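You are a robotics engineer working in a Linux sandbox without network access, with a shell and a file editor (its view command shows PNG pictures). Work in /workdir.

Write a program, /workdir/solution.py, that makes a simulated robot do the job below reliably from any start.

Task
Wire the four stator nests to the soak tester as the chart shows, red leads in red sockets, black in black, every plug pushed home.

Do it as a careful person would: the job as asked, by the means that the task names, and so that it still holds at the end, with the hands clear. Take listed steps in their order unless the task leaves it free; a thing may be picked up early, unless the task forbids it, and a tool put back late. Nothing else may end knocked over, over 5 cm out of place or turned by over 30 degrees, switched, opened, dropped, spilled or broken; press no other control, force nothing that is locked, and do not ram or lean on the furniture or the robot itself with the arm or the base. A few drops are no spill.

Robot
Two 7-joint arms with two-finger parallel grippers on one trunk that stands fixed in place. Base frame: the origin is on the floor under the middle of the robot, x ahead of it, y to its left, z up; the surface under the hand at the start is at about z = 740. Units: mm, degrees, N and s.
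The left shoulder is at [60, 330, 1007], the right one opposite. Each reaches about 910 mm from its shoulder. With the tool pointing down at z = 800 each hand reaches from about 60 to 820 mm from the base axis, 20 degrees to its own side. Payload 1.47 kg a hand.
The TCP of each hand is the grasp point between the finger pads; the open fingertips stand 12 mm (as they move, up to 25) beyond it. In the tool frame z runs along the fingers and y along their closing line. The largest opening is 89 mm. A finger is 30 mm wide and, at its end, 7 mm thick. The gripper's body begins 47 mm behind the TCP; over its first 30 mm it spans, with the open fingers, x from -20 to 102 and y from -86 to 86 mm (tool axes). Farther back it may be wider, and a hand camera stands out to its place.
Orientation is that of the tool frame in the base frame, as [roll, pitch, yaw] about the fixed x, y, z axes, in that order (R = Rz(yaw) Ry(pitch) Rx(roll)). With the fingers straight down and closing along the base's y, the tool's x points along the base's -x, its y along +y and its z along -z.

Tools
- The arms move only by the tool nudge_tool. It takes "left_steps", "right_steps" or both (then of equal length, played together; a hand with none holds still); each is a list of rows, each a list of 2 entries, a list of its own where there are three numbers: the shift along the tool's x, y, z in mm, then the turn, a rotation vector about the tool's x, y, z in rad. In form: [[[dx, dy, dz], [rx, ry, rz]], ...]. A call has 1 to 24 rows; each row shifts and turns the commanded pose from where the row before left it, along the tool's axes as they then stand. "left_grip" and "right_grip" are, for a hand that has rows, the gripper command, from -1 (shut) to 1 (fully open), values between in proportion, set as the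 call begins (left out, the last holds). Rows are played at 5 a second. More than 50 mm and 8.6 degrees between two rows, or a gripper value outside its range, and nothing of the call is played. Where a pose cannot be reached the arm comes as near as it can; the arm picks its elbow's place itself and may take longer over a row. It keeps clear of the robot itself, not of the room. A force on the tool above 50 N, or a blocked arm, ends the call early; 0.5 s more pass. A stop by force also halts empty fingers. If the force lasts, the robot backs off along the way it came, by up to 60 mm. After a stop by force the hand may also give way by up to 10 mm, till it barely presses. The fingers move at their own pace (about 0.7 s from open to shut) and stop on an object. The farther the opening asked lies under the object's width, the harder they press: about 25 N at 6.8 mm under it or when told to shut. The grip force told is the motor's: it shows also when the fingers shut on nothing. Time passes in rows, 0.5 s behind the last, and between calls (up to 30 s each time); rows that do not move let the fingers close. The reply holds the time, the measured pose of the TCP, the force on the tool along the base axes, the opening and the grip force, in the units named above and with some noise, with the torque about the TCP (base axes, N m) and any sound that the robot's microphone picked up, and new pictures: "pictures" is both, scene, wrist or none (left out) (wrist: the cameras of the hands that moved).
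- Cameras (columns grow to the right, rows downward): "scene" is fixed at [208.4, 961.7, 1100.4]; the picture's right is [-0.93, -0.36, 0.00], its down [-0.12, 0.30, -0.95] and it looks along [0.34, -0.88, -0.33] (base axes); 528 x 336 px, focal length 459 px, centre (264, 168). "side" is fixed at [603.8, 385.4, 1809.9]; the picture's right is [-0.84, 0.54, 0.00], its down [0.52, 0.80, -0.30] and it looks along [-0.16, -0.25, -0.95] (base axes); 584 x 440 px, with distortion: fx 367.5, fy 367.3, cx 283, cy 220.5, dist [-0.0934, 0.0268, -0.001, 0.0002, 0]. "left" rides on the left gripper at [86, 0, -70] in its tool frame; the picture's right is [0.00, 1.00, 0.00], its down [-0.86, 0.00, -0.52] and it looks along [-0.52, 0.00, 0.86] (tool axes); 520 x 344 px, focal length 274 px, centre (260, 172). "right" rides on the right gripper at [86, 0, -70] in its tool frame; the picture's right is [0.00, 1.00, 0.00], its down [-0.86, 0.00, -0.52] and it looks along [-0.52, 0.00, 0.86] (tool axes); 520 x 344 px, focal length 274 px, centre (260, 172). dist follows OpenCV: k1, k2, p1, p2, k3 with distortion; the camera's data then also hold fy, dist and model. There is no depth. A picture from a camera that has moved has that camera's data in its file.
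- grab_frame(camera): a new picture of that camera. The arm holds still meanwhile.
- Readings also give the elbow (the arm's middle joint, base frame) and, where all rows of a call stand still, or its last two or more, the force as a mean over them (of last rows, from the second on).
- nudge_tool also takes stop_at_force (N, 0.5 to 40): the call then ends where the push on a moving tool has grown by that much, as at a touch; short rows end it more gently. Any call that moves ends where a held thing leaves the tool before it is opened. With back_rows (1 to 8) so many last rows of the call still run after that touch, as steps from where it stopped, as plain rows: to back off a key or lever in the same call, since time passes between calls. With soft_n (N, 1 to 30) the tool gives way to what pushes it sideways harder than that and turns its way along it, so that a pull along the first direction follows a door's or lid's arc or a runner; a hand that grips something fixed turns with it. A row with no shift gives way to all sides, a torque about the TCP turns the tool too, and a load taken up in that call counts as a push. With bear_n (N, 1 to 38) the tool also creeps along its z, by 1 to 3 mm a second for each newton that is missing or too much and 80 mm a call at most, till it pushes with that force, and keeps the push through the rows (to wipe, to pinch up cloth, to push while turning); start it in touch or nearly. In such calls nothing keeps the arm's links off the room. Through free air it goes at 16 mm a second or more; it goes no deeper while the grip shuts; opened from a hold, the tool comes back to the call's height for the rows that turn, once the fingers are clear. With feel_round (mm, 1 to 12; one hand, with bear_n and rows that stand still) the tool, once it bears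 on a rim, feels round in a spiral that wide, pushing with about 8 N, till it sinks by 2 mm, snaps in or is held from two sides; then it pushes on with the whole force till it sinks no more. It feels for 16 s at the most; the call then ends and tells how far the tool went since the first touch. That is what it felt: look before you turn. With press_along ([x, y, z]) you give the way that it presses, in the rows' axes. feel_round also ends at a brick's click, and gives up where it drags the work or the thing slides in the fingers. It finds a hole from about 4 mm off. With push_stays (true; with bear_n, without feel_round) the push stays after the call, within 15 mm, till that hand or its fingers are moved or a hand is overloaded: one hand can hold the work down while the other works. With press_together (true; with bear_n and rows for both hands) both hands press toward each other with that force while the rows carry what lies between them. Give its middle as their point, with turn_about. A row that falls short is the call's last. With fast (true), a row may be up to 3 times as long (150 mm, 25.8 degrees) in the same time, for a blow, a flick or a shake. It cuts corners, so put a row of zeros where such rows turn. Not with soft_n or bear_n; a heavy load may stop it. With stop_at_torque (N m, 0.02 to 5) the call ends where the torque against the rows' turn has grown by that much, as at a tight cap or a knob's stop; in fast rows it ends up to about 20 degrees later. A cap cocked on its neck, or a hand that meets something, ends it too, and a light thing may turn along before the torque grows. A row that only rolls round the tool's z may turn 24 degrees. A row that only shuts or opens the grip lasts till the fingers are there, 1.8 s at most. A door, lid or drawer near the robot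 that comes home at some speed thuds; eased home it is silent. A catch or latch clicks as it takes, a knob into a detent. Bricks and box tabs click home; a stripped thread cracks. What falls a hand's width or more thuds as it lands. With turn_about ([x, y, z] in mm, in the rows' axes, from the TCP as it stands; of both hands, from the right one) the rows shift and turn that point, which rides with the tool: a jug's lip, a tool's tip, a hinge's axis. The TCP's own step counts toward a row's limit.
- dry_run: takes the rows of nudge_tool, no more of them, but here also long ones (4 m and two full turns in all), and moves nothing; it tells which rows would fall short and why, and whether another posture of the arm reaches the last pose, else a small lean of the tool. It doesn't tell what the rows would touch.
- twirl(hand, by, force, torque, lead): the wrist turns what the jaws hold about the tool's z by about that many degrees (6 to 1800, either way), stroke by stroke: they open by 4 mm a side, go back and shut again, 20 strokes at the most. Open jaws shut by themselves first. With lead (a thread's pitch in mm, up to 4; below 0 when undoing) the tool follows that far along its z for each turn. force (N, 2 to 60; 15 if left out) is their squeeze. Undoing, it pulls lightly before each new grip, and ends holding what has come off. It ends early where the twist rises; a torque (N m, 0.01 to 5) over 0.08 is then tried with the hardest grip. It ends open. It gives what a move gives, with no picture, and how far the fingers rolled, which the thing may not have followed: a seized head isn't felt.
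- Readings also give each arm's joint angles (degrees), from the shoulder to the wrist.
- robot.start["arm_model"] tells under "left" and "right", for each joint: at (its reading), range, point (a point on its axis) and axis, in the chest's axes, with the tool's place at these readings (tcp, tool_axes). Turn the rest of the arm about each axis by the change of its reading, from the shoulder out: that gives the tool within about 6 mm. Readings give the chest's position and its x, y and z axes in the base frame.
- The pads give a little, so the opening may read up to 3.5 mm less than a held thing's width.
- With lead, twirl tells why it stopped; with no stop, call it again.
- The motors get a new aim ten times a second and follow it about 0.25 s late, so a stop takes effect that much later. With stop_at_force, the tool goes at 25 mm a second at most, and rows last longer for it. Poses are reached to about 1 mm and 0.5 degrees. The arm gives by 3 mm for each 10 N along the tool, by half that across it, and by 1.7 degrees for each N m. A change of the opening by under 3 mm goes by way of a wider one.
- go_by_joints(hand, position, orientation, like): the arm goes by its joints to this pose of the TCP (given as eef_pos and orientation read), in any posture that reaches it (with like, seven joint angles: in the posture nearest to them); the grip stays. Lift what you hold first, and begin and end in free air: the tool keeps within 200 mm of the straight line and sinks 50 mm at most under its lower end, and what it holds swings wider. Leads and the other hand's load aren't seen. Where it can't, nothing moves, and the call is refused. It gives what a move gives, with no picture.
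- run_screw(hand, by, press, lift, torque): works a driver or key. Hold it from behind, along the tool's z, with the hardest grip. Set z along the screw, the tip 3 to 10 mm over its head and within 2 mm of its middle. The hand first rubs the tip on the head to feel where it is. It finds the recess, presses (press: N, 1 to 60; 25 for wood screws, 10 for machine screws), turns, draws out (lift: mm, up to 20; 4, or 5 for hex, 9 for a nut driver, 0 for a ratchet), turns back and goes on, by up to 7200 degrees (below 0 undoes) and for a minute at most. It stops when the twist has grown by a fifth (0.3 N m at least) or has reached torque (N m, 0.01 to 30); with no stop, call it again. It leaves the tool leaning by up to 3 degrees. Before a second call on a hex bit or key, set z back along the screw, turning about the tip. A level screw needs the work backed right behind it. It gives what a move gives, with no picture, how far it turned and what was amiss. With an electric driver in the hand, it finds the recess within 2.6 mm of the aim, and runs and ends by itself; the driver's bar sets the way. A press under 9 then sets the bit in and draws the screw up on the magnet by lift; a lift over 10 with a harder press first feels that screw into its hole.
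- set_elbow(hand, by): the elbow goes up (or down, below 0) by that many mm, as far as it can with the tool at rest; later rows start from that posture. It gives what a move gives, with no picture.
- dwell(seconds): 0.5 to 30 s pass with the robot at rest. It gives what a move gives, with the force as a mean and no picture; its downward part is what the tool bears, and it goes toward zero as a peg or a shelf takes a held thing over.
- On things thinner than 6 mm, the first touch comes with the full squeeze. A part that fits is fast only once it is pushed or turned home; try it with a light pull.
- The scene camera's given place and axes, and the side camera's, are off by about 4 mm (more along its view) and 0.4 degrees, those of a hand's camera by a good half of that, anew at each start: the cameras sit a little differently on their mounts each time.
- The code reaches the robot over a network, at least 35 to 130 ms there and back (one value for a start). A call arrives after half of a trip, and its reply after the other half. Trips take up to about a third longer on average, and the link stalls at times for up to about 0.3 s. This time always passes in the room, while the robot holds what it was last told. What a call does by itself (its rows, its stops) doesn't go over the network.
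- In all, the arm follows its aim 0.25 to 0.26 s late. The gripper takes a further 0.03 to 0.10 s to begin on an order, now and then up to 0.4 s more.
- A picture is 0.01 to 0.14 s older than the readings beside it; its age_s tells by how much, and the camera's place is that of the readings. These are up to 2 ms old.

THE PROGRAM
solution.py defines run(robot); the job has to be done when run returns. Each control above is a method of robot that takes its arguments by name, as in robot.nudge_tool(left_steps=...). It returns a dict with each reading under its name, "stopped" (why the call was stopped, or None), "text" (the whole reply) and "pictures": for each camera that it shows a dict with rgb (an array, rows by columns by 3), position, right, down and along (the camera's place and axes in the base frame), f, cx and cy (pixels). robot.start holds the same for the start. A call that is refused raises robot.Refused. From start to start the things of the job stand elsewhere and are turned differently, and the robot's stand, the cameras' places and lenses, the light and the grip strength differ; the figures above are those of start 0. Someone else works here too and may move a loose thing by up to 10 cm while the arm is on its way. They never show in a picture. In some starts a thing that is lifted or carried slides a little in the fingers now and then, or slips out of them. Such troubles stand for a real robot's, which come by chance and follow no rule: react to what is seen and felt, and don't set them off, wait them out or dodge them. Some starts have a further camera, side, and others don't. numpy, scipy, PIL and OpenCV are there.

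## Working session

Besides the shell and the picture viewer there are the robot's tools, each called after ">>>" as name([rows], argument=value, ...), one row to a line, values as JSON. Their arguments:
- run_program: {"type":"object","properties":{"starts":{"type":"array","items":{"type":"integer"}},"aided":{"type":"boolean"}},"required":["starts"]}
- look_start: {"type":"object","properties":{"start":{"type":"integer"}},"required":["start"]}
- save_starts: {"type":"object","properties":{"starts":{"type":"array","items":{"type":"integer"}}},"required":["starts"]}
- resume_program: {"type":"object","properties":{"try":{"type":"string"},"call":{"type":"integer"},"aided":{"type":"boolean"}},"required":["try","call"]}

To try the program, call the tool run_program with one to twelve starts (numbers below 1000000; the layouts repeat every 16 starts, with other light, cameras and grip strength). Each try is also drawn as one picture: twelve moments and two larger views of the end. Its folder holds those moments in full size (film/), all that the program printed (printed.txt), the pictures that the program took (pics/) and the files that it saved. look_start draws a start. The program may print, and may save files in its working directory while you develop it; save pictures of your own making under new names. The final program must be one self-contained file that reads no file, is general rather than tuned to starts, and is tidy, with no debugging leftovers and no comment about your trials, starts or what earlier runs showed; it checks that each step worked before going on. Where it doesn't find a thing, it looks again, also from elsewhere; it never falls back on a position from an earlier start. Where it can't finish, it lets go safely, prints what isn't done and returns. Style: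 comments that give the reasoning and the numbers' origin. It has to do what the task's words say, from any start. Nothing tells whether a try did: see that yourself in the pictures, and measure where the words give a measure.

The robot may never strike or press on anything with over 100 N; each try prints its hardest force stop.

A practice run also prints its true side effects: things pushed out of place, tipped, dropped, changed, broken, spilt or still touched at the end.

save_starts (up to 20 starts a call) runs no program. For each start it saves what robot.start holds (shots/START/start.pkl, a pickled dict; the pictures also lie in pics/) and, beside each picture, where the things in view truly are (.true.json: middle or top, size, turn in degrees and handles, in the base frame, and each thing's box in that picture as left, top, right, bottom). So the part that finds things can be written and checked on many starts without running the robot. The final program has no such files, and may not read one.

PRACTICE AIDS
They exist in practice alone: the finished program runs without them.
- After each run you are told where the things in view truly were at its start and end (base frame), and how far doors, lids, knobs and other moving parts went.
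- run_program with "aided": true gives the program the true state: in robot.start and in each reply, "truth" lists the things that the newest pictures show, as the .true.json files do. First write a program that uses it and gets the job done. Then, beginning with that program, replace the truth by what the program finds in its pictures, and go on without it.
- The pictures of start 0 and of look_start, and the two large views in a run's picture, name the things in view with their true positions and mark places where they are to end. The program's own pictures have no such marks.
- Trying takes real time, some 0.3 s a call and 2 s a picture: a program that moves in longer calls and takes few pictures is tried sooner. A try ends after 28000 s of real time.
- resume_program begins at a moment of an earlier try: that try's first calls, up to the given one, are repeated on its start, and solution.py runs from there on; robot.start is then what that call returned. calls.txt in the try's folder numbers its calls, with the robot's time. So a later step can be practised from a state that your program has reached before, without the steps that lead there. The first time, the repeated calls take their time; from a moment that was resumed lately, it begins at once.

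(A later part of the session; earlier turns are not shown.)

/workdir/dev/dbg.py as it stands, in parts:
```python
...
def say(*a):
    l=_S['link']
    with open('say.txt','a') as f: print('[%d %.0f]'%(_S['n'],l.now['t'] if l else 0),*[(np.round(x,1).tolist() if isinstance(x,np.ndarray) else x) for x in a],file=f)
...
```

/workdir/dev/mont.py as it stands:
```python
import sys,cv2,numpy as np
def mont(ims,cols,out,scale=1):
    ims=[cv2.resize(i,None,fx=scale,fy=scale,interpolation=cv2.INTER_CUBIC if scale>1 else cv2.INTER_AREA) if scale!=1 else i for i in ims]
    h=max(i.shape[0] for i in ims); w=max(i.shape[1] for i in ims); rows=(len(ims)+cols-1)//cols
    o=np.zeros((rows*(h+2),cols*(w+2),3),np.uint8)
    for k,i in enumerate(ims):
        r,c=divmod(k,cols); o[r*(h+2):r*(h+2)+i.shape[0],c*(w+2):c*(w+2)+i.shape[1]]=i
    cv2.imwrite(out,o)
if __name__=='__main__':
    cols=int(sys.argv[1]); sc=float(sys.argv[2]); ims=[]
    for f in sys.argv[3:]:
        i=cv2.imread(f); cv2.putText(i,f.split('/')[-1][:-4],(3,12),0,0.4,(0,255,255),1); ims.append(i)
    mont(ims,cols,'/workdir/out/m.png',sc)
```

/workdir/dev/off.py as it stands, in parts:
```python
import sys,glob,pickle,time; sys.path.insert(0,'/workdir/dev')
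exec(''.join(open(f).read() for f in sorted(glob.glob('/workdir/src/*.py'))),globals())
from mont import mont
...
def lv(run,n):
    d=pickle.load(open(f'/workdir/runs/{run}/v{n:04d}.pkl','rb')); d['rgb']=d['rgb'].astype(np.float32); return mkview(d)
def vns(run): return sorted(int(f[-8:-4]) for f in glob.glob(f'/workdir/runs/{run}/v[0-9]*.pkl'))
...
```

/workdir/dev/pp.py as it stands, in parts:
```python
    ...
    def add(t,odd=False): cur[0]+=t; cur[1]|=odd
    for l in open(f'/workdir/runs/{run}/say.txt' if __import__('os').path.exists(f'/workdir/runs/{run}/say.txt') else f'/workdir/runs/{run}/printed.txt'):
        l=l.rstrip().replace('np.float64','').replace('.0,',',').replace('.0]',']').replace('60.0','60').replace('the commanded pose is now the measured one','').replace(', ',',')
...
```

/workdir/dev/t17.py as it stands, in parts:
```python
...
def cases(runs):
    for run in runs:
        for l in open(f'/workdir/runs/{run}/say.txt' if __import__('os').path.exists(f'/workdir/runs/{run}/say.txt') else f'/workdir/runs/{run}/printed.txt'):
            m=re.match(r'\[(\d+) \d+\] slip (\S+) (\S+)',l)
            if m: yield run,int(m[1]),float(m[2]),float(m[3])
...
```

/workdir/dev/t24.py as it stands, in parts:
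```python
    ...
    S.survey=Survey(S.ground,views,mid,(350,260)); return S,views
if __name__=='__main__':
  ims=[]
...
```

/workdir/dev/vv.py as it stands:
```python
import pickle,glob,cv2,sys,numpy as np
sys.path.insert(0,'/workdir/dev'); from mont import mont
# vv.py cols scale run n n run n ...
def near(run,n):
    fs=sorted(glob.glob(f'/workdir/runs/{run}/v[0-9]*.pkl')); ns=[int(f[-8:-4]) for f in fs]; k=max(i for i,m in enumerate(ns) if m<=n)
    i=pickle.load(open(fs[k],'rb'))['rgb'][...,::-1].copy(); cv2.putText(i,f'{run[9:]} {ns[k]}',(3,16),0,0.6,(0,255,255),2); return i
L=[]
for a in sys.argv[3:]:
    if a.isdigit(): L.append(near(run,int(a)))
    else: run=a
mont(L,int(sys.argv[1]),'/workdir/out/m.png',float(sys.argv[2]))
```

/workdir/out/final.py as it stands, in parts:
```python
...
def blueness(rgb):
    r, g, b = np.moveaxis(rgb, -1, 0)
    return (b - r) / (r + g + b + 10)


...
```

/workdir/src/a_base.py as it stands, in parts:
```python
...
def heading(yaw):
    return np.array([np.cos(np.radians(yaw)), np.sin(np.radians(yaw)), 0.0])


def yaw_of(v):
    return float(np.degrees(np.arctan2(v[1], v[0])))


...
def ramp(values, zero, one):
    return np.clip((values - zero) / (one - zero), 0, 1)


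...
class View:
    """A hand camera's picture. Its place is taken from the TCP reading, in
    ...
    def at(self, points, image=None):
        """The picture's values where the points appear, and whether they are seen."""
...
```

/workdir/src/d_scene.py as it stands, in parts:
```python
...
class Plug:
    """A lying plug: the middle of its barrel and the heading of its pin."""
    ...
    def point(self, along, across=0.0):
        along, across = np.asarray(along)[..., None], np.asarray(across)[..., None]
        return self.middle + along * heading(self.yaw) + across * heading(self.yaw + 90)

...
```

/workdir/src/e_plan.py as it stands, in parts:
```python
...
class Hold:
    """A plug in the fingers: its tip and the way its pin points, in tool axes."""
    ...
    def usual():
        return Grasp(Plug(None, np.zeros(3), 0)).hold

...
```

View /workdir/out/m.png

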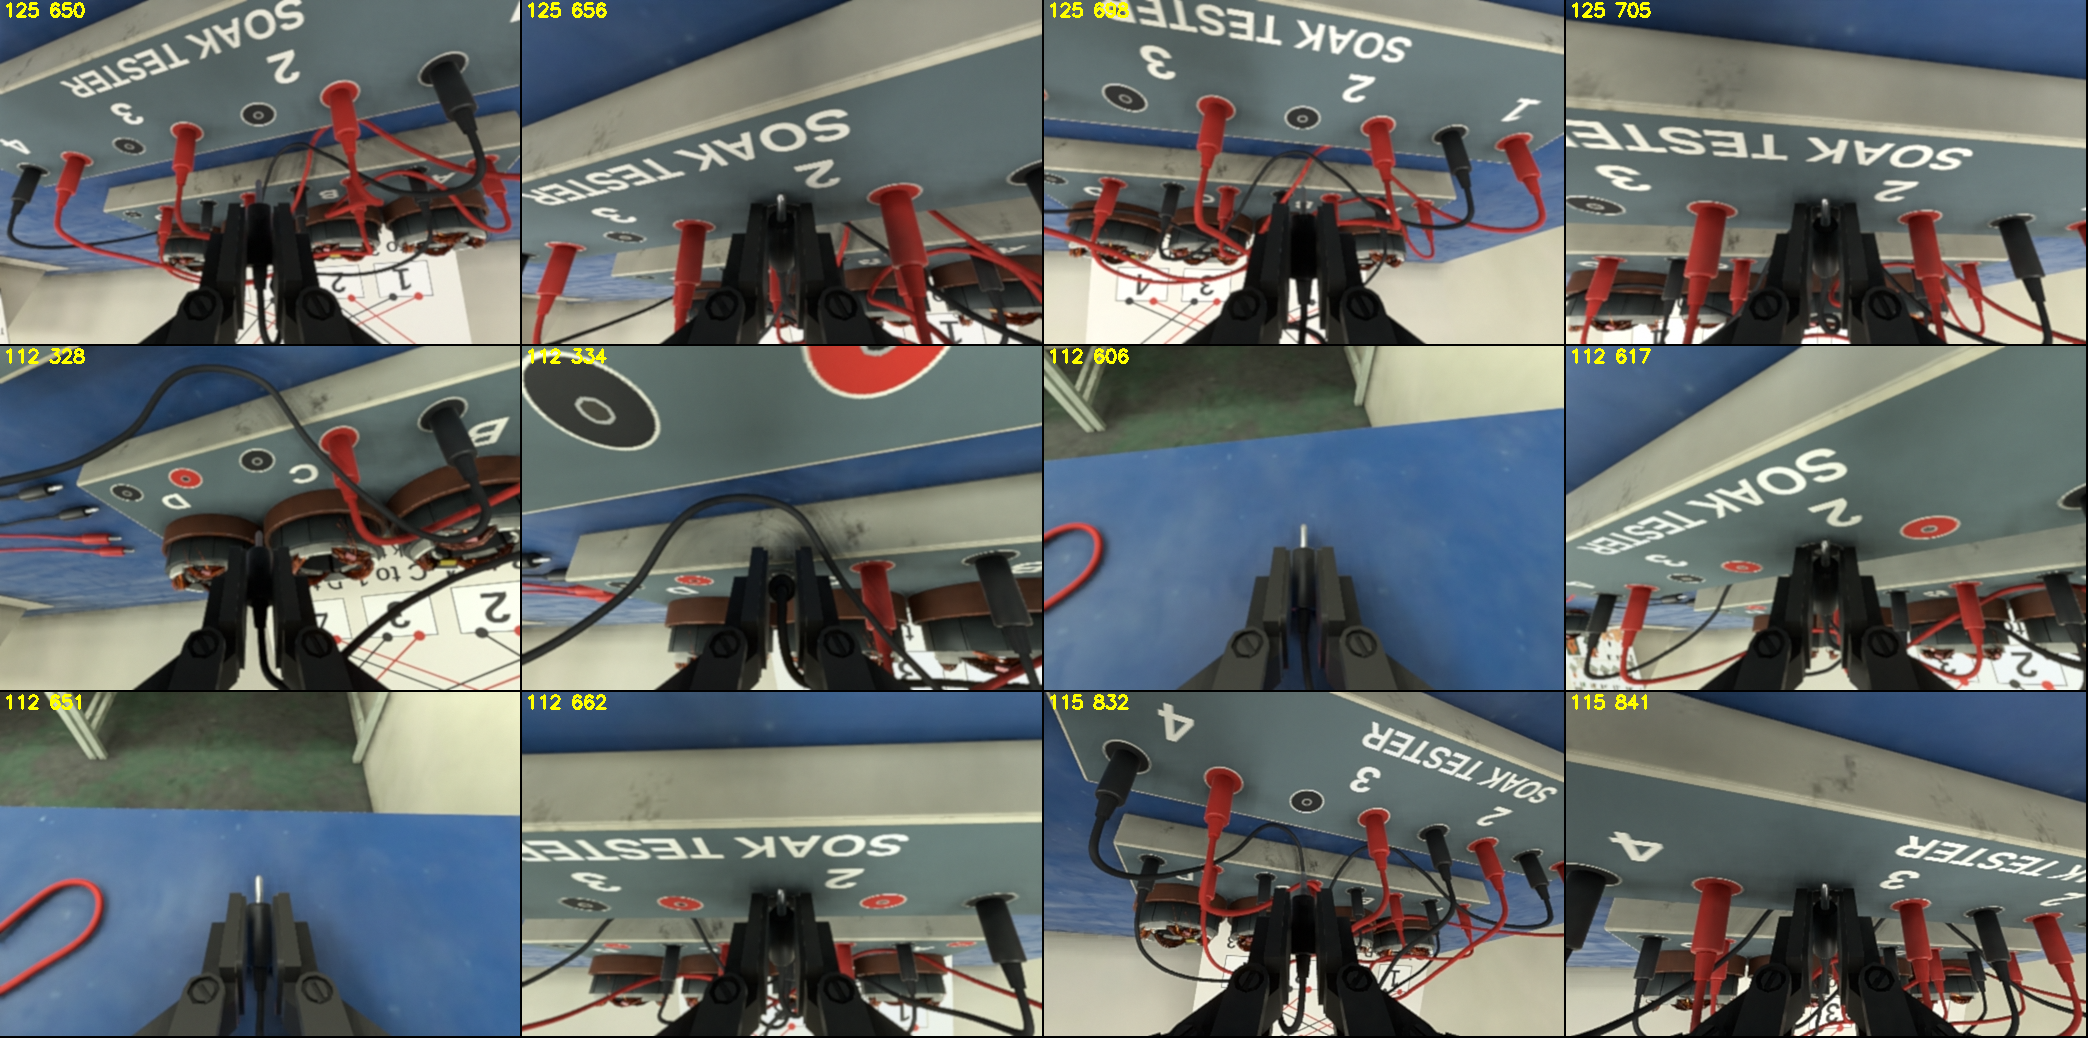

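```bash
cd /workdir; cat > dev/t32.py <<'EOF'
import re,glob,sys,pickle,numpy as np
from scipy.spatial.transform import Rotation as R
rows=[]
for d in sorted(sum([glob.glob('runs/%s_*'%r) for r in sys.argv[1:]],[])):
    log={}
    for l in open(d+'/log.txt'):
        m=re.match(r'(\d+) ([\d.]+) \S+ (\w) n=\d+ (\[.*?\]) (\[.*?\]) F(\[.*?\]) w(\S+) J(\[.*?\])(.*)',l)
        if m: log[int(m[1])]=dict(t=float(m[2]),h=m[3],p=np.array(eval(m[4])),o=eval(m[5]),F=np.array(eval(m[6])),w=float(m[7]),J=eval(m[8]),txt=m[9])
    last=None; take=''; slip=0; sp=False
    for l in open(d+'/say.txt'):
        m=re.match(r'\[(\d+) \d+\] (TAKE|FETCH|PULL)(.*)',l)
        if m: take=m[2][0]+(m[3].split(']')[1].split('cl')[0] if m[2]!='PULL' else ''); sp=False
        if 'SPREAD' in l: sp=True
        m=re.match(r'\[\d+ \d+\] slip (\S+)',l)
        if m: slip=float(m[1])
        m=re.match(r'\[(\d+) \d+\] CARRY (\w+ \w) psi (\S+)',l)
        if m: last=dict(run=d[5:8]+'/'+d[14:],s=m[2],psi=float(m[3]),take=take,slip=slip,first=sp,P=[],wipe=False); rows.append(last)
        if ' wipe ' in l and last and not last['P']: last['wipe']=True
        m=re.match(r'\[(\d+) \d+\] push (\d+) \[(.*), (.*)\] (\w+)',l)
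        if m and last:
            n=int(m[1]); prev=log[max(k for k in log if k<n)]
            last['P'].append(dict(n=n,f=int(m[2]),b=float(m[3]),d=float(m[4]),snap=m[5]=='True',now=log[n],prev=prev))
pickle.dump(rows,open('/tmp/rows.pkl','wb'))
out=[]
for r in rows:
    P=r['P']
    if len(P)<2 or P[1]['f']<10: continue
    h=np.array([np.cos(np.radians(r['psi'])),np.sin(np.radians(r['psi'])),0]); p0=P[0]['prev']['p']
    r['a0']=(P[0]['now']['p']-p0)@h; r['a1']=(P[1]['now']['p']-p0)@h
    r['ok']=P[1]['snap']; r['T0']=P[0]['now']['t']-P[0]['prev']['t']; r['F0']=P[0]['prev']['F']@h
    out.append(r)
for r in sorted(out,key=lambda r:r['a1']):
    if not r['ok'] or r['a1']<-5.5: print(r['run'],r['P'][0]['n'],r['s'],r['psi'],'1st' if r['first'] else '2nd',r['take'],'s',r['slip'],'a0 %.1f d0 %.1f T0 %.0f a1 %.1f d1 %.1f'%(r['a0'],r['P'][0]['d'],r['T0'],r['a1'],r['P'][1]['d']),'J6',r['P'][0]['now']['J'][5],'OK' if r['ok'] else 'FAIL')
ok=[r for r in out if r['ok']]
for first in (True,False):
    q=[r for r in ok if r['first']==first]
    print('first',first,len(q),'a0',np.percentile([r['a0'] for r in q],[2,10,50,90,98]).round(1),'a1',np.percentile([r['a1'] for r in q],[2,10,50,90,98]).round(1),'d0',np.percentile([r['P'][0]['d'] for r in q],[2,10,50,90,98]).round(1),'T0',np.percentile([r['T0'] for r in q],[2,10,50,90,98]).round(1))
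EOF
python3 dev/t32.py 024 027
```

```text
027/112 614 black 2 150.0 2nd T 97 60.0 -15  s 1.5 a0 -1.9 d0 7.8 T0 17 a1 -9.2 d1 18.7 J6 23 FAIL
027/125 653 black 2 160.0 2nd T 101 60.0 -15  s 2.0 a0 -1.2 d0 9.3 T0 17 a1 -7.8 d1 19.2 J6 15 FAIL
024/107 386 black B -160.0 2nd F 0 0 0  s 0.0 a0 -0.2 d0 8.0 T0 17 a1 -6.9 d1 17.5 J6 16 FAIL
027/115 838 black 3 -160.0 2nd T -96 60.0 0  s -1.5 a0 -1.1 d0 8.7 T0 17 a1 -5.6 d1 15.9 J6 5 FAIL
027/125 702 black 2 -170.0 2nd T 91 60.0 0  s -1.25 a0 -1.2 d0 10.1 T0 18 a1 -5.3 d1 16.1 J6 18 FAIL
024/100 129 red C -160.0 2nd T 133 60.0 0  s -0.25 a0 -3.7 d0 11.3 T0 12 a1 -3.3 d1 13.8 J6 72 FAIL
027/125 134 red C -160.0 2nd T 130 60.0 0  s -0.25 a0 -3.0 d0 10.7 T0 11 a1 -3.0 d1 12.8 J6 26 FAIL
024/100 207 black B 170.0 2nd T -84 60.0 0  s -1.0 a0 -2.2 d0 10.0 T0 9 a1 -2.7 d1 12.7 J6 32 FAIL
024/107 734 black C 160.0 2nd F 45 0 0  s 0.75 a0 -2.0 d0 11.4 T0 18 a1 -2.2 d1 13.3 J6 38 FAIL
027/112 659 black 2 -180.0 2nd T 90 60.0 0  s -1.5 a0 0.0 d0 10.5 T0 18 a1 -2.0 d1 15.7 J6 11 FAIL
024/104 2189 red D -170.0 1st T 94 60.0 15  s -1.25 a0 -1.9 d0 10.4 T0 10 a1 -1.9 d1 12.9 J6 7 FAIL
024/104 805 red D -170.0 1st T 154 60.0 0  s -1.0 a0 -2.0 d0 11.8 T0 18 a1 -1.8 d1 13.3 J6 6 FAIL
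024/104 1420 red D -170.0 1st T 124 60.0 0  s 0.75 a0 -1.4 d0 11.2 T0 13 a1 -1.8 d1 13.2 J6 10 FAIL
024/107 826 black C -170.0 2nd T -62 60.0 0  s -1.75 a0 -1.2 d0 11.4 T0 18 a1 -1.8 d1 13.5 J6 24 FAIL
024/104 1283 red D 140.0 1st F -163 20 0  s 0.75 a0 -1.6 d0 12.4 T0 14 a1 -1.4 d1 14.6 J6 52 FAIL
024/104 1119 red D -170.0 1st F -158 -25 15  s 0.75 a0 -1.9 d0 11.7 T0 14 a1 -1.3 d1 14.2 J6 60 FAIL
027/112 721 black A -160.0 1st P s -1.5 a0 -1.4 d0 12.0 T0 18 a1 -1.2 d1 13.9 J6 17 FAIL
024/109 1222 red B -160.0 2nd F -77 20 0  s 0.75 a0 -1.1 d0 10.6 T0 12 a1 -1.2 d1 12.9 J6 22 FAIL
027/119 537 red D -170.0 1st T 56 60.0 0  s -1.0 a0 -0.6 d0 11.0 T0 11 a1 -1.1 d1 13.4 J6 -4 FAIL
024/109 598 red B -160.0 2nd T -80 60.0 0  s -1.25 a0 -1.1 d0 10.7 T0 12 a1 -1.0 d1 12.9 J6 18 FAIL
024/107 1018 black C -120.0 2nd F 37 0 0  s -1.5 a0 -0.7 d0 11.0 T0 8 a1 -0.7 d1 13.2 J6 72 FAIL
024/109 729 red B 170.0 2nd T 87 60.0 0  s -1.75 a0 -0.4 d0 10.2 T0 10 a1 -0.5 d1 11.7 J6 47 FAIL
024/104 899 red D 160.0 1st T -49 60.0 0  s 0.25 a0 0.3 d0 12.1 T0 18 a1 -0.3 d1 14.5 J6 68 FAIL
024/104 2026 red D 110.0 1st F 24 0 0  s 0.25 a0 -0.4 d0 9.7 T0 3 a1 -0.1 d1 14.2 J6 77 FAIL
024/104 1559 red D 110.0 1st F 148 20 0  s 0.0 a0 0.4 d0 12.5 T0 18 a1 0.2 d1 14.5 J6 81 FAIL
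027/112 515 red B 170.0 2nd T -114 60.0 0  s -0.75 a0 0.9 d0 11.1 T0 10 a1 0.3 d1 13.7 J6 36 FAIL
027/112 815 black A 170.0 1st T -140 60.0 15  s 1.5 a0 1.2 d0 12.4 T0 18 a1 0.4 d1 14.6 J6 -8 FAIL
024/104 2341 red D -90.0 1st F -176 -25 -15  s 1.0 a0 0.9 d0 7.7 T0 4 a1 1.0 d1 12.8 J6 45 FAIL
024/109 1018 red B 170.0 2nd T -90 60.0 0  s -0.75 a0 0.2 d0 10.5 T0 12 a1 1.6 d1 12.2 J6 46 FAIL
024/107 548 black C -170.0 2nd T 108 60.0 0  s -1.5 a0 2.2 d0 9.9 T0 10 a1 1.8 d1 12.7 J6 22 FAIL
024/104 1209 red D 110.0 1st P s 0.75 a0 2.0 d0 19.3 T0 6 a1 2.6 d1 21.2 J6 77 FAIL
027/112 331 black C 160.0 2nd T 71 60.0 15  s 0.5 a0 -0.8 d0 7.3 T0 17 a1 6.1 d1 19.5 J6 57 FAIL
024/104 1852 red D -170.0 1st T 66 60.0 45  s -0.25 a0 0.4 d0 16.4 T0 4 a1 9.8 d1 22.3 J6 2 FAIL
first True 143 a0 [-2.6 -1.8  0.2  1.5  2.1] a1 [-1.5 -0.9  0.2  1.2  2.2] d0 [ 8.7 10.3 11.3 12.4 13.2] T0 [ 3.3 10.3 12.2 17.7 17.9]
first False 120 a0 [-2.8 -1.7 -0.4  1.   2.1] a1 [-1.6 -1.  -0.1  0.9  1.6] d0 [ 8.4  9.8 11.1 12.5 13.6] T0 [ 3.   9.3 11.7 17.6 17.9]
```

```bash
cd /workdir; python3 dev/pp.py 027_start119 | cut -c1-260; python3 dev/pp.py 027_start112 380 470| cut -c1-260;  python3 dev/pp.py 027_start115 700 730| cut -c1-260; python3 dev/pp.py 027_start125 850 933| cut -c1-260
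```

```text
== 027_start119
79 TAKE [608,280] -118 s0.25 SP [602,410] 70 286 0.3 > red 1 -170 f101[0.9,12] 16.7 16.8
114 TAKE [625,423] 63 60 15 cl 0.01 d306/26 s0.25 > red C -170 f131[1.6,12] 16.2 16.8
146 TAKE [417,-324] 79 s-1.75 SP [553,-480] -80 286 0.0 > black 4 160 f166[0.8,10.8] 15.3 15.3
179 FETCH [597,-459] 120 0 -30 cl 0.05 to [580,-439] -75.0 d277/49
183 TROUBLE the plug is not where it was seen
200 FETCH [597,-458] 120 0 -30 cl 0.04 to [580,-439] -75.0 d277/49
204 TROUBLE the plug is not where it was seen
215 votes (0,0) True [0,1]
215 votes (1,0) False [-1,1]
227 loose [] of 2 2
227 PULL OUT
235 !! heard: pop SP [406,-467] -110 286 0.3 > black 4 -170 f247[0.4,13] 15.7 15.8
260 TAKE [407,-450] -121 cl 0.01 d270/17 s-1.5 > black B 160 f277[0.8,11.2] 15.6 15.6
292 TAKE [534,265] -88 s-2 s-0.5 SP [504,380] 90 286 -0.4 > black 1 -170 f315[0.9,11] 16.5 16.5
328 TAKE [522,348] 109 d255/36 s-1 > black C -170 f345[0.7,11.9] 15.7 15.7
360 TAKE [497,-294] 75 s0.25 SP [504,-436] -90 286 -0.3 > red 4 160 f383[1.1,12.4] 15.8 16.2
396 TAKE [523,-411] -120 d261/32 s2 > red B -180 f415[2,11.5] 16.5 16.7
430 TAKE [751,218] -93 s-0.75 SP [617,379] 90 286 -0.4 > black A 170 f450[2.3,12.5] 16.4 16.4
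463 FETCH [659,344] 110 20 0 to [681,362] 75.0 d254/55 s4.5 s4.75 s4.5 s1.5 > black 2 160 f500[0.9,12.3] 16 16.6
515 TAKE [765,-258] 56 s-1 SP [519,-419] -110 286 -0.1 > red D -170 f537[1.5,11] 13.4? 13.8? wipe 2 -2.2 to 14 -0.3 f551[1.9,7.2] regrip 5.2 12.0 13.8 14.5
568 TAKE [544,-379] -118 d240/47 s-1 > red 3 -160 f586[1.2,13.9] 16 16.1
601 TAKE [444,248] -58 s0.25 SP [617,397] 90 256 0.0 > red A 160 f621[1.5,11.4] 16.3 16.6
634 TAKE [593,364] 127 d225/41 s0.25 > red 2 160 f651[1,12.2] 16 16
664 votes (0,7) True [0,1]
672 TAKE [652,-310] 86 60 15 s-1.75 SP [567,-480] -100 286 -0.3 > black D -160 f691[2.6,11.8] 15.7 15.7
704 TAKE [552,-429] -133 d239/53 s-2.25 s0 > black 3 -160 f726[0.5,11.1] 15.6 15.8
745 votes (0,0) True [0,1]
== 027_start112
 > black 1 -140 f384[2.9,10.9] 15.8 15.9
397 FETCH [600,438] 119 20 0 to [600,443] 75.0 d263/24
406 TROUBLE the fingers do not close well on the plug
423 TAKE [575,483] 121 d297/33 s-2 s-0.5 > black C -120 f446[1.6,8.6] 14.9 15
461 TAKE [705,-230] 71
== 027_start115
 f703[1.6,11.5] 15.4 15.6
716 TAKE [461,435] 147 60 -15 d222/65
718 TROUBLE there is no clear way down
== 027_start125
 SP [667,-384] -90 286 -0.4 > black D -160 f862[0.1,11.2] 14.9 15.1
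875 loose [(235,52,0.94,False),(93,349,0.5,False)] of 2 0
875 TROUBLE the lead's other plug is not seen within reach
888 TAKE [674,-333] -111 60 15 d235/51 s0.5 > black 3 -160 f906[2.8,10.5] 14.7 15
919 votes (0,0) True [0,1]
```

```bash
cd /workdir; grep -hE 'close|slip|touch' runs/027_start125/say.txt | awk -F'[][ ]' '$2>628 && $2<700' ; grep -hE 'close|slip|touch' runs/027_start112/say.txt | awk -F'[][ ]' '($2>594 && $2<660)||($2>266&&$2<330)'; grep -hE 'close|slip|touch' runs/027_start115/say.txt | awk -F'[][ ]' '$2>812 && $2<835'; python3 dev/vv.py 4 1 027_start125 635 642 685 694 027_start112 601 607 646 654 273 280 027_start115 819 828
```

```text
[634 1087] close [-0.3, 3.3, 0.0] 0 0.93
[637 1092] touch 0.6
[640 1094] slip 2.25 1.44 12.1
[644 1097] slip 2.0 1.49 12.4
[684 1201] close [-0.5, 5.9, 0.0] 2 0.89
[689 1208] touch 0.4
[692 1210] slip -1.25 1.36 12.6
[272 445] close [-3.4, 5.8, 0.0] 3 0.72
[274 449] touch -0.3
[277 451] slip -1.25 1.03 12.3
[315 524] close [-0.2, -0.2, 0.0] -1 0.71
[319 530] touch -0.2
[322 532] slip 0.5 1.14 12.3
[600 1111] close [-0.9, 1.5, 0.0] 1 0.93
[603 1116] touch -0.1
[606 1118] slip 1.5 1.47 12.4
[645 1224] close [-2.1, 4.8, 0.0] 2 0.92
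[648 1229] touch 0.1
[651 1231] slip -1.5 1.38 12.4
[818 1292] close [-0.6, -1.6, 0.0] 0 0.96
[823 1298] touch -0.1
[826 1300] slip -1.5 1.63 12.2
```

View /workdir/out/m.png

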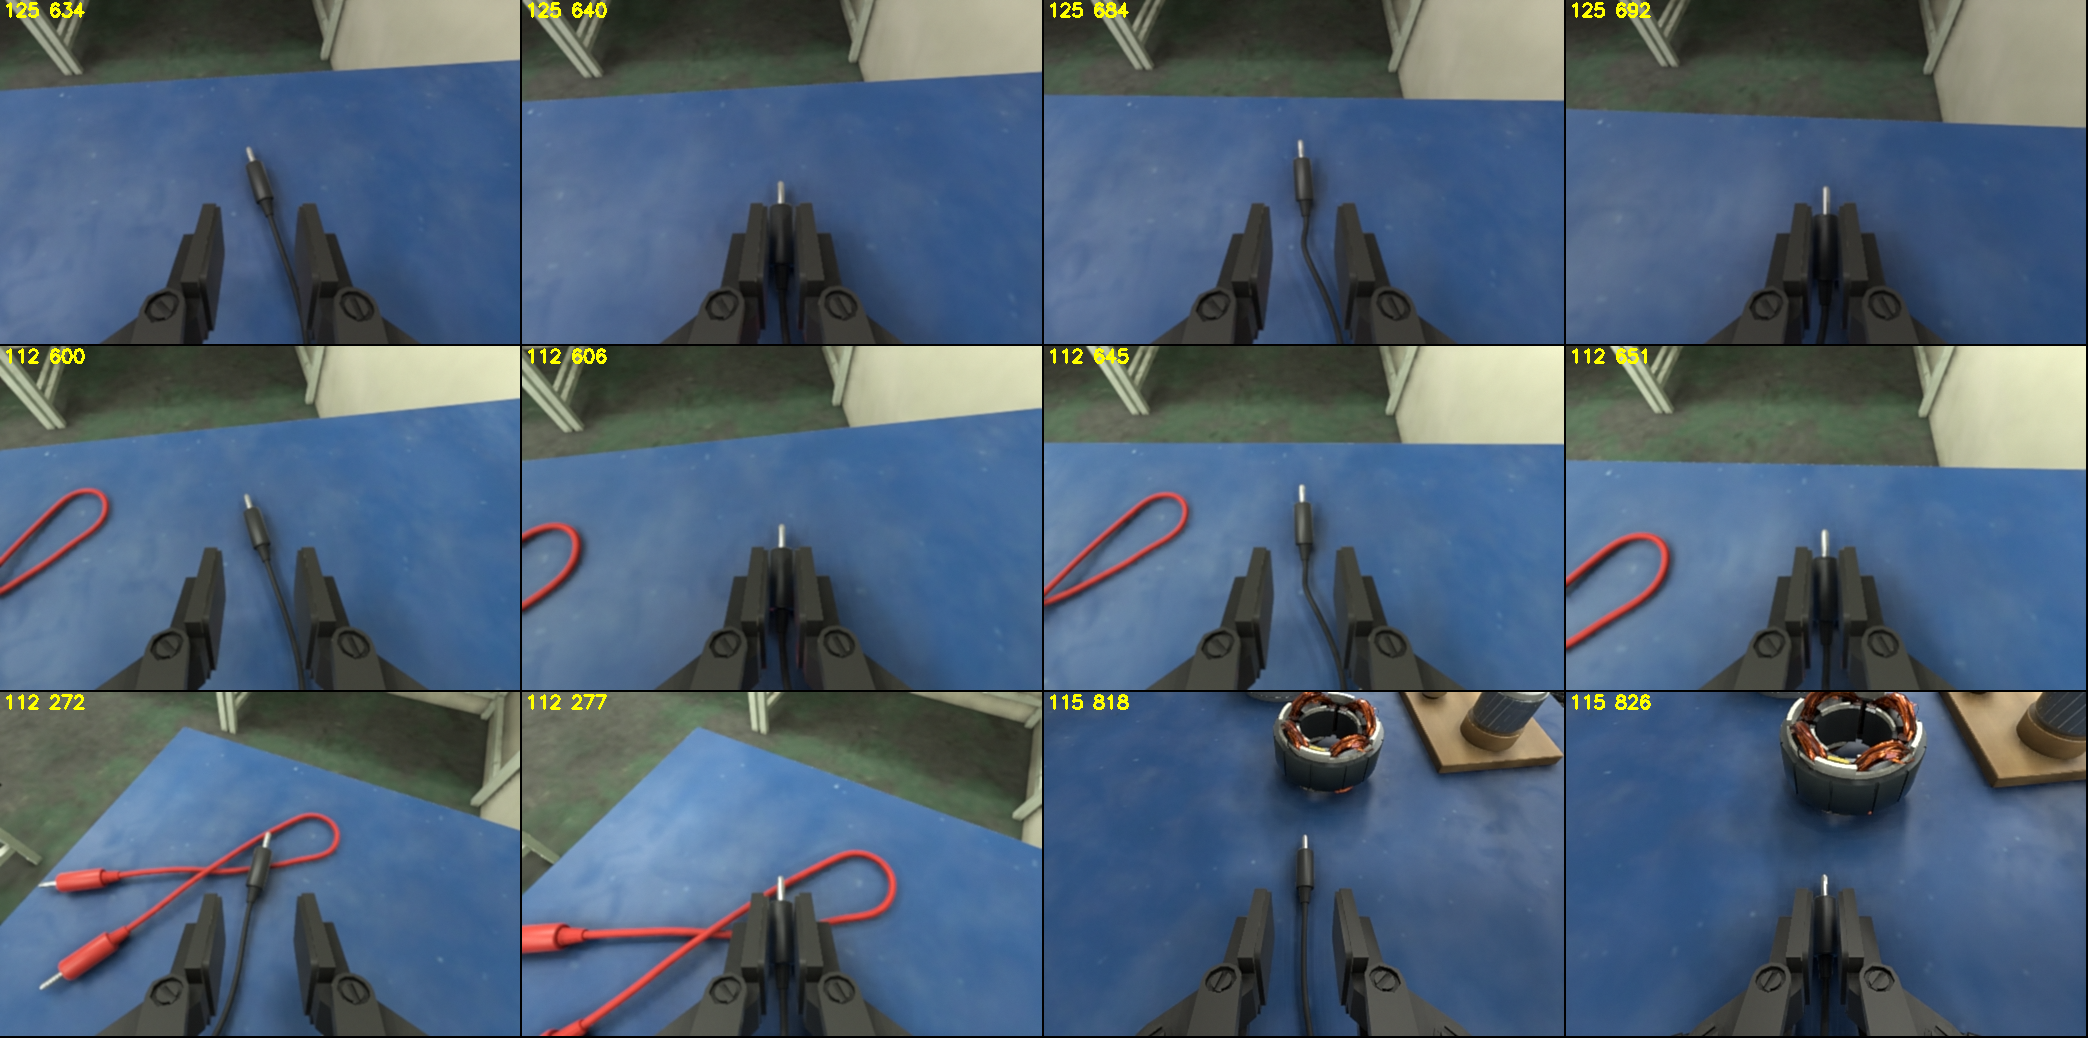

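```bash
cd /workdir; cat dev/off.py | head -40; cat > dev/t33.py <<'EOF'
import sys,re,pickle,numpy as np,cv2
sys.path.insert(0,'/workdir/dev')
exec(''.join(open('/workdir/src/'+f).read() for f in sorted(__import__('os').listdir('/workdir/src')) if f.endswith('.py')))
def load(run,n):
    d=pickle.load(open(f'/workdir/runs/{run}/v{n:04d}.pkl','rb')); v=View.__new__(View); v.__dict__.update(d); v.rgb=v.rgb.astype(np.float32); return v
def pattern(length):
    along, across = np.mgrid[-22:4.1:0.25, -6:6.1:0.25]
    side, bare = np.abs(across), (along > -length) & (along < 0)
    parts = bare & (side < 1.4), (along < -length-0.5) & (along>-length-6) & (side < 5), bare & (side > 3.4), (along > 0.5) & (side < 1.4)
    pin, barrel, beside, ahead = (np.float32(part / part.sum()) for part in parts)
    return 0.75 * (barrel - beside) + 0.25 * (pin - ahead), pin - 0.6 * beside - 0.4 * ahead
def maps(v,z,skew):
    place,axes=v.tcp,v.tool; yaw=yaw_of(axes[:,1])+90
    tip=np.append((place+axes@Hold.usual().tip)[:2],z)
    along, across = np.mgrid[-30:25:0.25, -12:12.1:0.25]
    rgb,_=v.at(Plug(None,tip,yaw+skew).point(along,across))
    blue=blueness(rgb); solid=ramp(blue/max(np.percentile(blue,70),0.08),0.75,0.35); pale=0.6*np.log(rgb[...,:2].min(2)+10)
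    return rgb,solid,pale,along
def measure(v,z):
    W=pattern(12); f=[]
    for skew in (-12,-6,0,6,12):
        rgb,solid,pale,along=maps(v,z,skew)
        m=sum(cv2.matchTemplate(np.float32(a),w,cv2.TM_CCORR) for a,w in zip((solid,pale),W))
        _,best,_,(c,r)=cv2.minMaxLoc(m); f.append((best,skew,r+88,c+24))
    best,skew,r,c=max(f); rgb,solid,pale,along=maps(v,z,skew)
    # edges
    mid=(pale+0.4*solid)[:,c-4:c+5].mean(1); lanes=np.r_[c-18:c-11,c+12:c+19]; lanes=lanes[(lanes>=0)&(lanes<solid.shape[1])]
    rim=solid[:,lanes].mean(1)-0.0; pm=pale[:,c-4:c+5].mean(1)
    def edge(p,a,b):
        k=np.r_[np.ones(8),-np.ones(8)]/8; g=np.correlate(p,k,'same'); a=max(a,9); i=a+g[a:b].argmax(); return i,g[i]
    t,gt=edge(mid,r-12,r+16); b,gb=edge(rim-pm,r-72,r-32)
    return along[t,0],along[b,0],gt,gb,rgb,(t,b,c)
if __name__=='__main__':
    rows=pickle.load(open('/tmp/rows.pkl','rb')); out=[]
    for r in rows:
        if not r['P'] or r['take'].startswith('P'): continue
        run=r['run'][:3]+'_start'+r['run'][4:]; n0=r['P'][0]['n']
        sl=[int(m[1]) for m in (re.match(r'\[(\d+) \d+\] slip',l) for l in open(f'runs/{run}/say.txt')) if m and int(m[1])<n0][-1]
        import glob
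        st=pickle.load(open(sorted(glob.glob(f'runs/{run}/s0*.pkl'))[0],'rb')); z=st['bench']['floor']+6
        v=load(run,sl); t,b,gt,gb,rgb,ix=measure(v,z)
        h=heading(r['psi']); P=r['P']; a0=(P[0]['now']['p']-P[0]['prev']['p'])@h
        ok=len(P)>1 and P[1]['f']>10 and P[1]['snap']
        out.append(dict(run=run,sl=sl,n=n0,t=t,b=b,gt=gt,gb=gb,a0=a0,ok=ok,d0=P[0]['d'],d1=P[1]['d'] if len(P)>1 else 0,first=r['first'],slip=r['slip'],s=r['s'],rgb=rgb.astype(np.uint8),ix=ix,take=r['take']))
    pickle.dump(out,open('/tmp/pins.pkl','wb'))
    L=np.array([o['t']-o['b'] for o in out]); print(len(out),np.percentile(L,[1,5,25,50,75,95,99]))
    for o in sorted(out,key=lambda o:o['b']-o['t']):
        l=o['t']-o['b']
        if l>13.3 or l<10.3 or (not o['ok'] and (o['d0']<9.5 or o['d1']>15)): print(o['run'],o['sl'],o['s'],'1st' if o['first'] else '2nd','L %.2f t %.1f g %.2f %.2f slip %.2f a0 %.1f d0 %.1f d1 %.1f'%(l,o['t'],o['gt'],o['gb'],o['slip'],o['a0'],o['d0'],o['d1']),'OK' if o['ok'] else 'FAIL')
    for lo,hi in((-2,-1.2),(-1.2,0),(0,1.2),(1.2,2.3)):
        q=[o for o in out if lo<=o['slip']<hi]; print(lo,hi,len(q),sum(not o['ok'] for o in q),sum(not o['ok'] and (o['d0']<9.5 or o['d1']>15) for o in q))
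EOF
python3 dev/t33.py
```

```text
import sys,glob,pickle,time; sys.path.insert(0,'/workdir/dev')
exec(''.join(open(f).read() for f in sorted(glob.glob('/workdir/src/*.py'))),globals())
from mont import mont
class _R:
    def __init__(s,n=0): s.start=pickle.load(open(f'/workdir/shots/{n}/start.pkl','rb'))
def mkhands(n=0):
    link=Link(_R(n)); return [Hand(link,'left'),Hand(link,'right')]
def mkview(d):
    v=View.__new__(View); v.__dict__.update(d); return v
def bgr(a): return np.clip(a,0,255).astype(np.uint8)[...,::-1].copy()
def top(a): return a[::-1,::-1].copy()
np.set_printoptions(suppress=True,precision=2,linewidth=200)
def loadviews(run):
    D=pickle.load(open(f'/workdir/runs/{run}/views.pkl','rb'))
    return {k:(mkview(v) if isinstance(v,dict) else [(n,mkview(w)) for n,w in v] if k=='cal' else v) for k,v in D.items()}
def drawsurvey(S,plugs=(),maps=None):
    m=S.mean if maps is None else maps
    im=np.dstack([m[1]*255,m[1]*255,np.maximum(m[0],m[1])*255]); im[~S.seen]=(70,40,0)
    im=np.ascontiguousarray(im.astype(np.uint8)); px=lambda p:tuple(int(round(q)) for q in ((p[:2]-S.grid.low)/S.grid.cell)[::-1])
    for p in plugs:
        cv2.arrowedLine(im,px(p.middle),px(p.point(30)),(0,255,0),1)
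        if p.cord is not None:
            for q in p.cord: cv2.circle(im,px(q),0,(0,255,0),-1)
    im=top(im); H,W=im.shape[:2]
    for n,p in enumerate(plugs):
        x,y=px(p.point(35)); cv2.putText(im,f'{n}:{p.score:.2f}',(W-x,H-y),0,0.4,(0,255,255),1)
    return im
def say(*a): print(*[(np.round(x,1).tolist() if isinstance(x,np.ndarray) else x) for x in a])
def lv(run,n):
    d=pickle.load(open(f'/workdir/runs/{run}/v{n:04d}.pkl','rb')); d['rgb']=d['rgb'].astype(np.float32); return mkview(d)
def vns(run): return sorted(int(f[-8:-4]) for f in glob.glob(f'/workdir/runs/{run}/v[0-9]*.pkl'))
def sns(run): return sorted(int(f[-8:-4]) for f in glob.glob(f'/workdir/runs/{run}/s[0-9]*.pkl'))
def state(run,n):
    n=max(k for k in sns(run) if k<=n); st=pickle.load(open(f'/workdir/runs/{run}/s{n:04d}.pkl','rb'))
    b=Bench.__new__(Bench); b.__dict__.update(st['bench']); g=Ground(b); g.things=st['things'].astype(float); g.table=st['table']; g.standing=st['standing']; g._update()
    class R: start=st['now']
    h=Hand(Link(R),st['hand']); h.camera_error[:]=st['err']; h.can_follow=lambda w:True
    s=Side(h,g,st['links']); s.begun=st.get('begun',st.get('open')); s.laid=st.get('laid'); s.resting=[Plug(*p) for p in st['resting']]; s.n=n; s.st=st
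    return s
283 [ 9.82  11.5   11.75  12.    12.5   12.75  14.635]
027_start112 651 black 2 2nd L 15.50 t -0.5 g 0.72 1.24 slip -1.50 a0 0.0 d0 10.5 d1 15.7 FAIL
024_start107 229 black B 2nd L 15.25 t 2.0 g 0.76 1.04 slip 1.00 a0 1.9 d0 4.2 d1 0.1 FAIL
027_start125 692 black 2 2nd L 15.25 t -0.5 g 0.73 1.22 slip -1.25 a0 -1.2 d0 10.1 d1 16.1 FAIL
024_start104 1919 red D 1st L 14.50 t 1.0 g 0.91 1.00 slip 0.25 a0 3.6 d0 1.5 d1 11.6 FAIL
024_start107 377 black B 2nd L 14.00 t 0.8 g 0.81 0.93 slip 0.00 a0 -0.2 d0 8.0 d1 17.5 FAIL
027_start112 277 black C 2nd L 13.50 t -1.0 g 0.67 0.42 slip -1.25 a0 -5.2 d0 9.1 d1 0.0 FAIL
027_start112 606 black 2 2nd L 13.50 t 2.2 g 0.65 1.41 slip 1.50 a0 -1.9 d0 7.8 d1 18.7 FAIL
024_start105 197 black B 2nd L 13.25 t 0.5 g 0.77 0.98 slip -0.25 a0 2.1 d0 2.5 d1 7.1 FAIL
027_start125 644 black 2 2nd L 12.75 t 2.5 g 0.68 1.31 slip 2.00 a0 -1.2 d0 9.3 d1 19.2 FAIL
027_start115 826 black 3 2nd L 12.25 t -1.2 g 0.84 1.24 slip -1.50 a0 -1.1 d0 8.7 d1 15.9 FAIL
024_start104 2321 red D 1st L 11.25 t 1.0 g 0.60 1.15 slip 1.00 a0 0.9 d0 7.7 d1 12.8 FAIL
024_start104 1839 red D 1st L 10.50 t -0.2 g 0.71 1.14 slip -0.25 a0 0.4 d0 16.4 d1 22.3 FAIL
024_start104 362 red B 2nd L 10.25 t -0.2 g 0.86 1.11 slip 0.50 a0 -0.4 d0 7.2 d1 14.2 OK
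024_start110 336 red B 2nd L 10.00 t -2.2 g 0.70 1.09 slip -1.00 a0 -2.4 d0 8.7 d1 14.7 OK
027_start112 322 black C 2nd L 9.00 t -1.8 g 0.55 1.08 slip 0.50 a0 -0.8 d0 7.3 d1 19.5 FAIL
024_start109 845 red B 2nd L 8.25 t -2.8 g 0.57 1.14 slip 0.25 a0 -1.3 d0 1.4 d1 7.3 FAIL
024_start109 1357 red B 2nd L 8.25 t -1.2 g 0.53 1.12 slip 1.75 a0 0.0 d0 5.3 d1 12.0 FAIL
-2 -1.2 59 10 4
-1.2 0 92 9 2
0 1.2 95 14 6
1.2 2.3 37 4 3
```

```bash
cd /workdir; cat > dev/t34.py <<'EOF'
import pickle,numpy as np,cv2,collections
out=pickle.load(open('/tmp/pins.pkl','rb'))
for o in out: o['L']=o['t']-o['b']
by=collections.defaultdict(list)
for o in out: by[o['run'][:3]+o['run'][9:],o['s'][0]].append(o['L'])
for c in 'rb': print(c,[(k[0][3:],float(np.median(v)),round(float(np.std([x for x in v if 11<x<13])),2)) for k,v in by.items() if k[1]==c])
q=[o for o in out if o['ok'] and 10.9<o['L']<13]
for c in 'rb':
    z=[o for o in q if o['s'][0]==c]; print(c,np.polyfit([o['L'] for o in z],[o['a0'] for o in z],1),np.corrcoef([o['L'] for o in z],[o['a0'] for o in z])[0,1], 't-slip',np.mean([o['t']-o['slip'] for o in z]),np.std([o['t']-o['slip'] for o in z]))
print('g',np.percentile([o['gt'] for o in out],[0,1,5,50]),np.percentile([o['gb'] for o in out],[0,1,5,50]))
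S=sorted(out,key=lambda o:o['L']); S=S[:10]+S[140:143]+S[-14:]
ims=[]
for o in S:
    i=np.ascontiguousarray(o['rgb'][20:170,:,::-1]); t,b,c=o['ix']
    for r in (t,b): cv2.line(i,(0,int(r)-20),(15,int(r)-20),(0,255,0),1); cv2.line(i,(80,int(r)-20),(96,int(r)-20),(0,255,0),1)
    i=cv2.resize(i[::-1],None,fx=2,fy=2); cv2.putText(i,'%.2f %s'%(o['L'],'' if o['ok'] else 'F'),(2,16),0,0.6,(0,255,255),2); ims.append(i)
cv2.imwrite('/workdir/out/m.png',np.vstack([np.hstack(ims[k:k+9]) for k in (0,9,18)]))
EOF
python3 dev/t34.py
```

```text
r [('100', 11.75, 0.21), ('101', 11.625, 0.12), ('102', 11.5, 0.21), ('104', 11.75, 0.23), ('105', 11.75, 0.15), ('107', 11.75, 0.17), ('108', 11.75, 0.17), ('109', 11.75, 0.19), ('110', 11.75, 0.13), ('97', 11.625, 0.39), ('112', 11.625, 0.12), ('114', 11.75, 0.25), ('115', 11.75, 0.11), ('119', 11.75, 0.2), ('120', 11.75, 0.15), ('125', 11.75, 0.08)]
b [('100', 12.5, 0.11), ('101', 12.375, 0.17), ('102', 12.375, 0.17), ('104', 12.25, 0.18), ('105', 12.5, 0.15), ('107', 12.25, 0.19), ('108', 12.375, 0.23), ('109', 12.375, 0.12), ('110', 12.25, 0.17), ('97', 12.25, 0.22), ('112', 12.5, 0.24), ('114', 12.25, 0.17), ('115', 12.5, 0.17), ('119', 12.5, 0.12), ('120', 12.5, 0.2), ('125', 12.5, 0.2)]
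r [ 0.21655758 -2.81742263] 0.03899532051939912 t-slip 0.10208333333333333 0.16296674422170376
b [-0.27378385  3.15907544] -0.04788209927220555 t-slip 0.36585365853658536 0.14710168392457093
g [0.53270525 0.55595294 0.60508065 0.74272239] [0.42445135 0.83844972 1.00955362 1.22977921]
```

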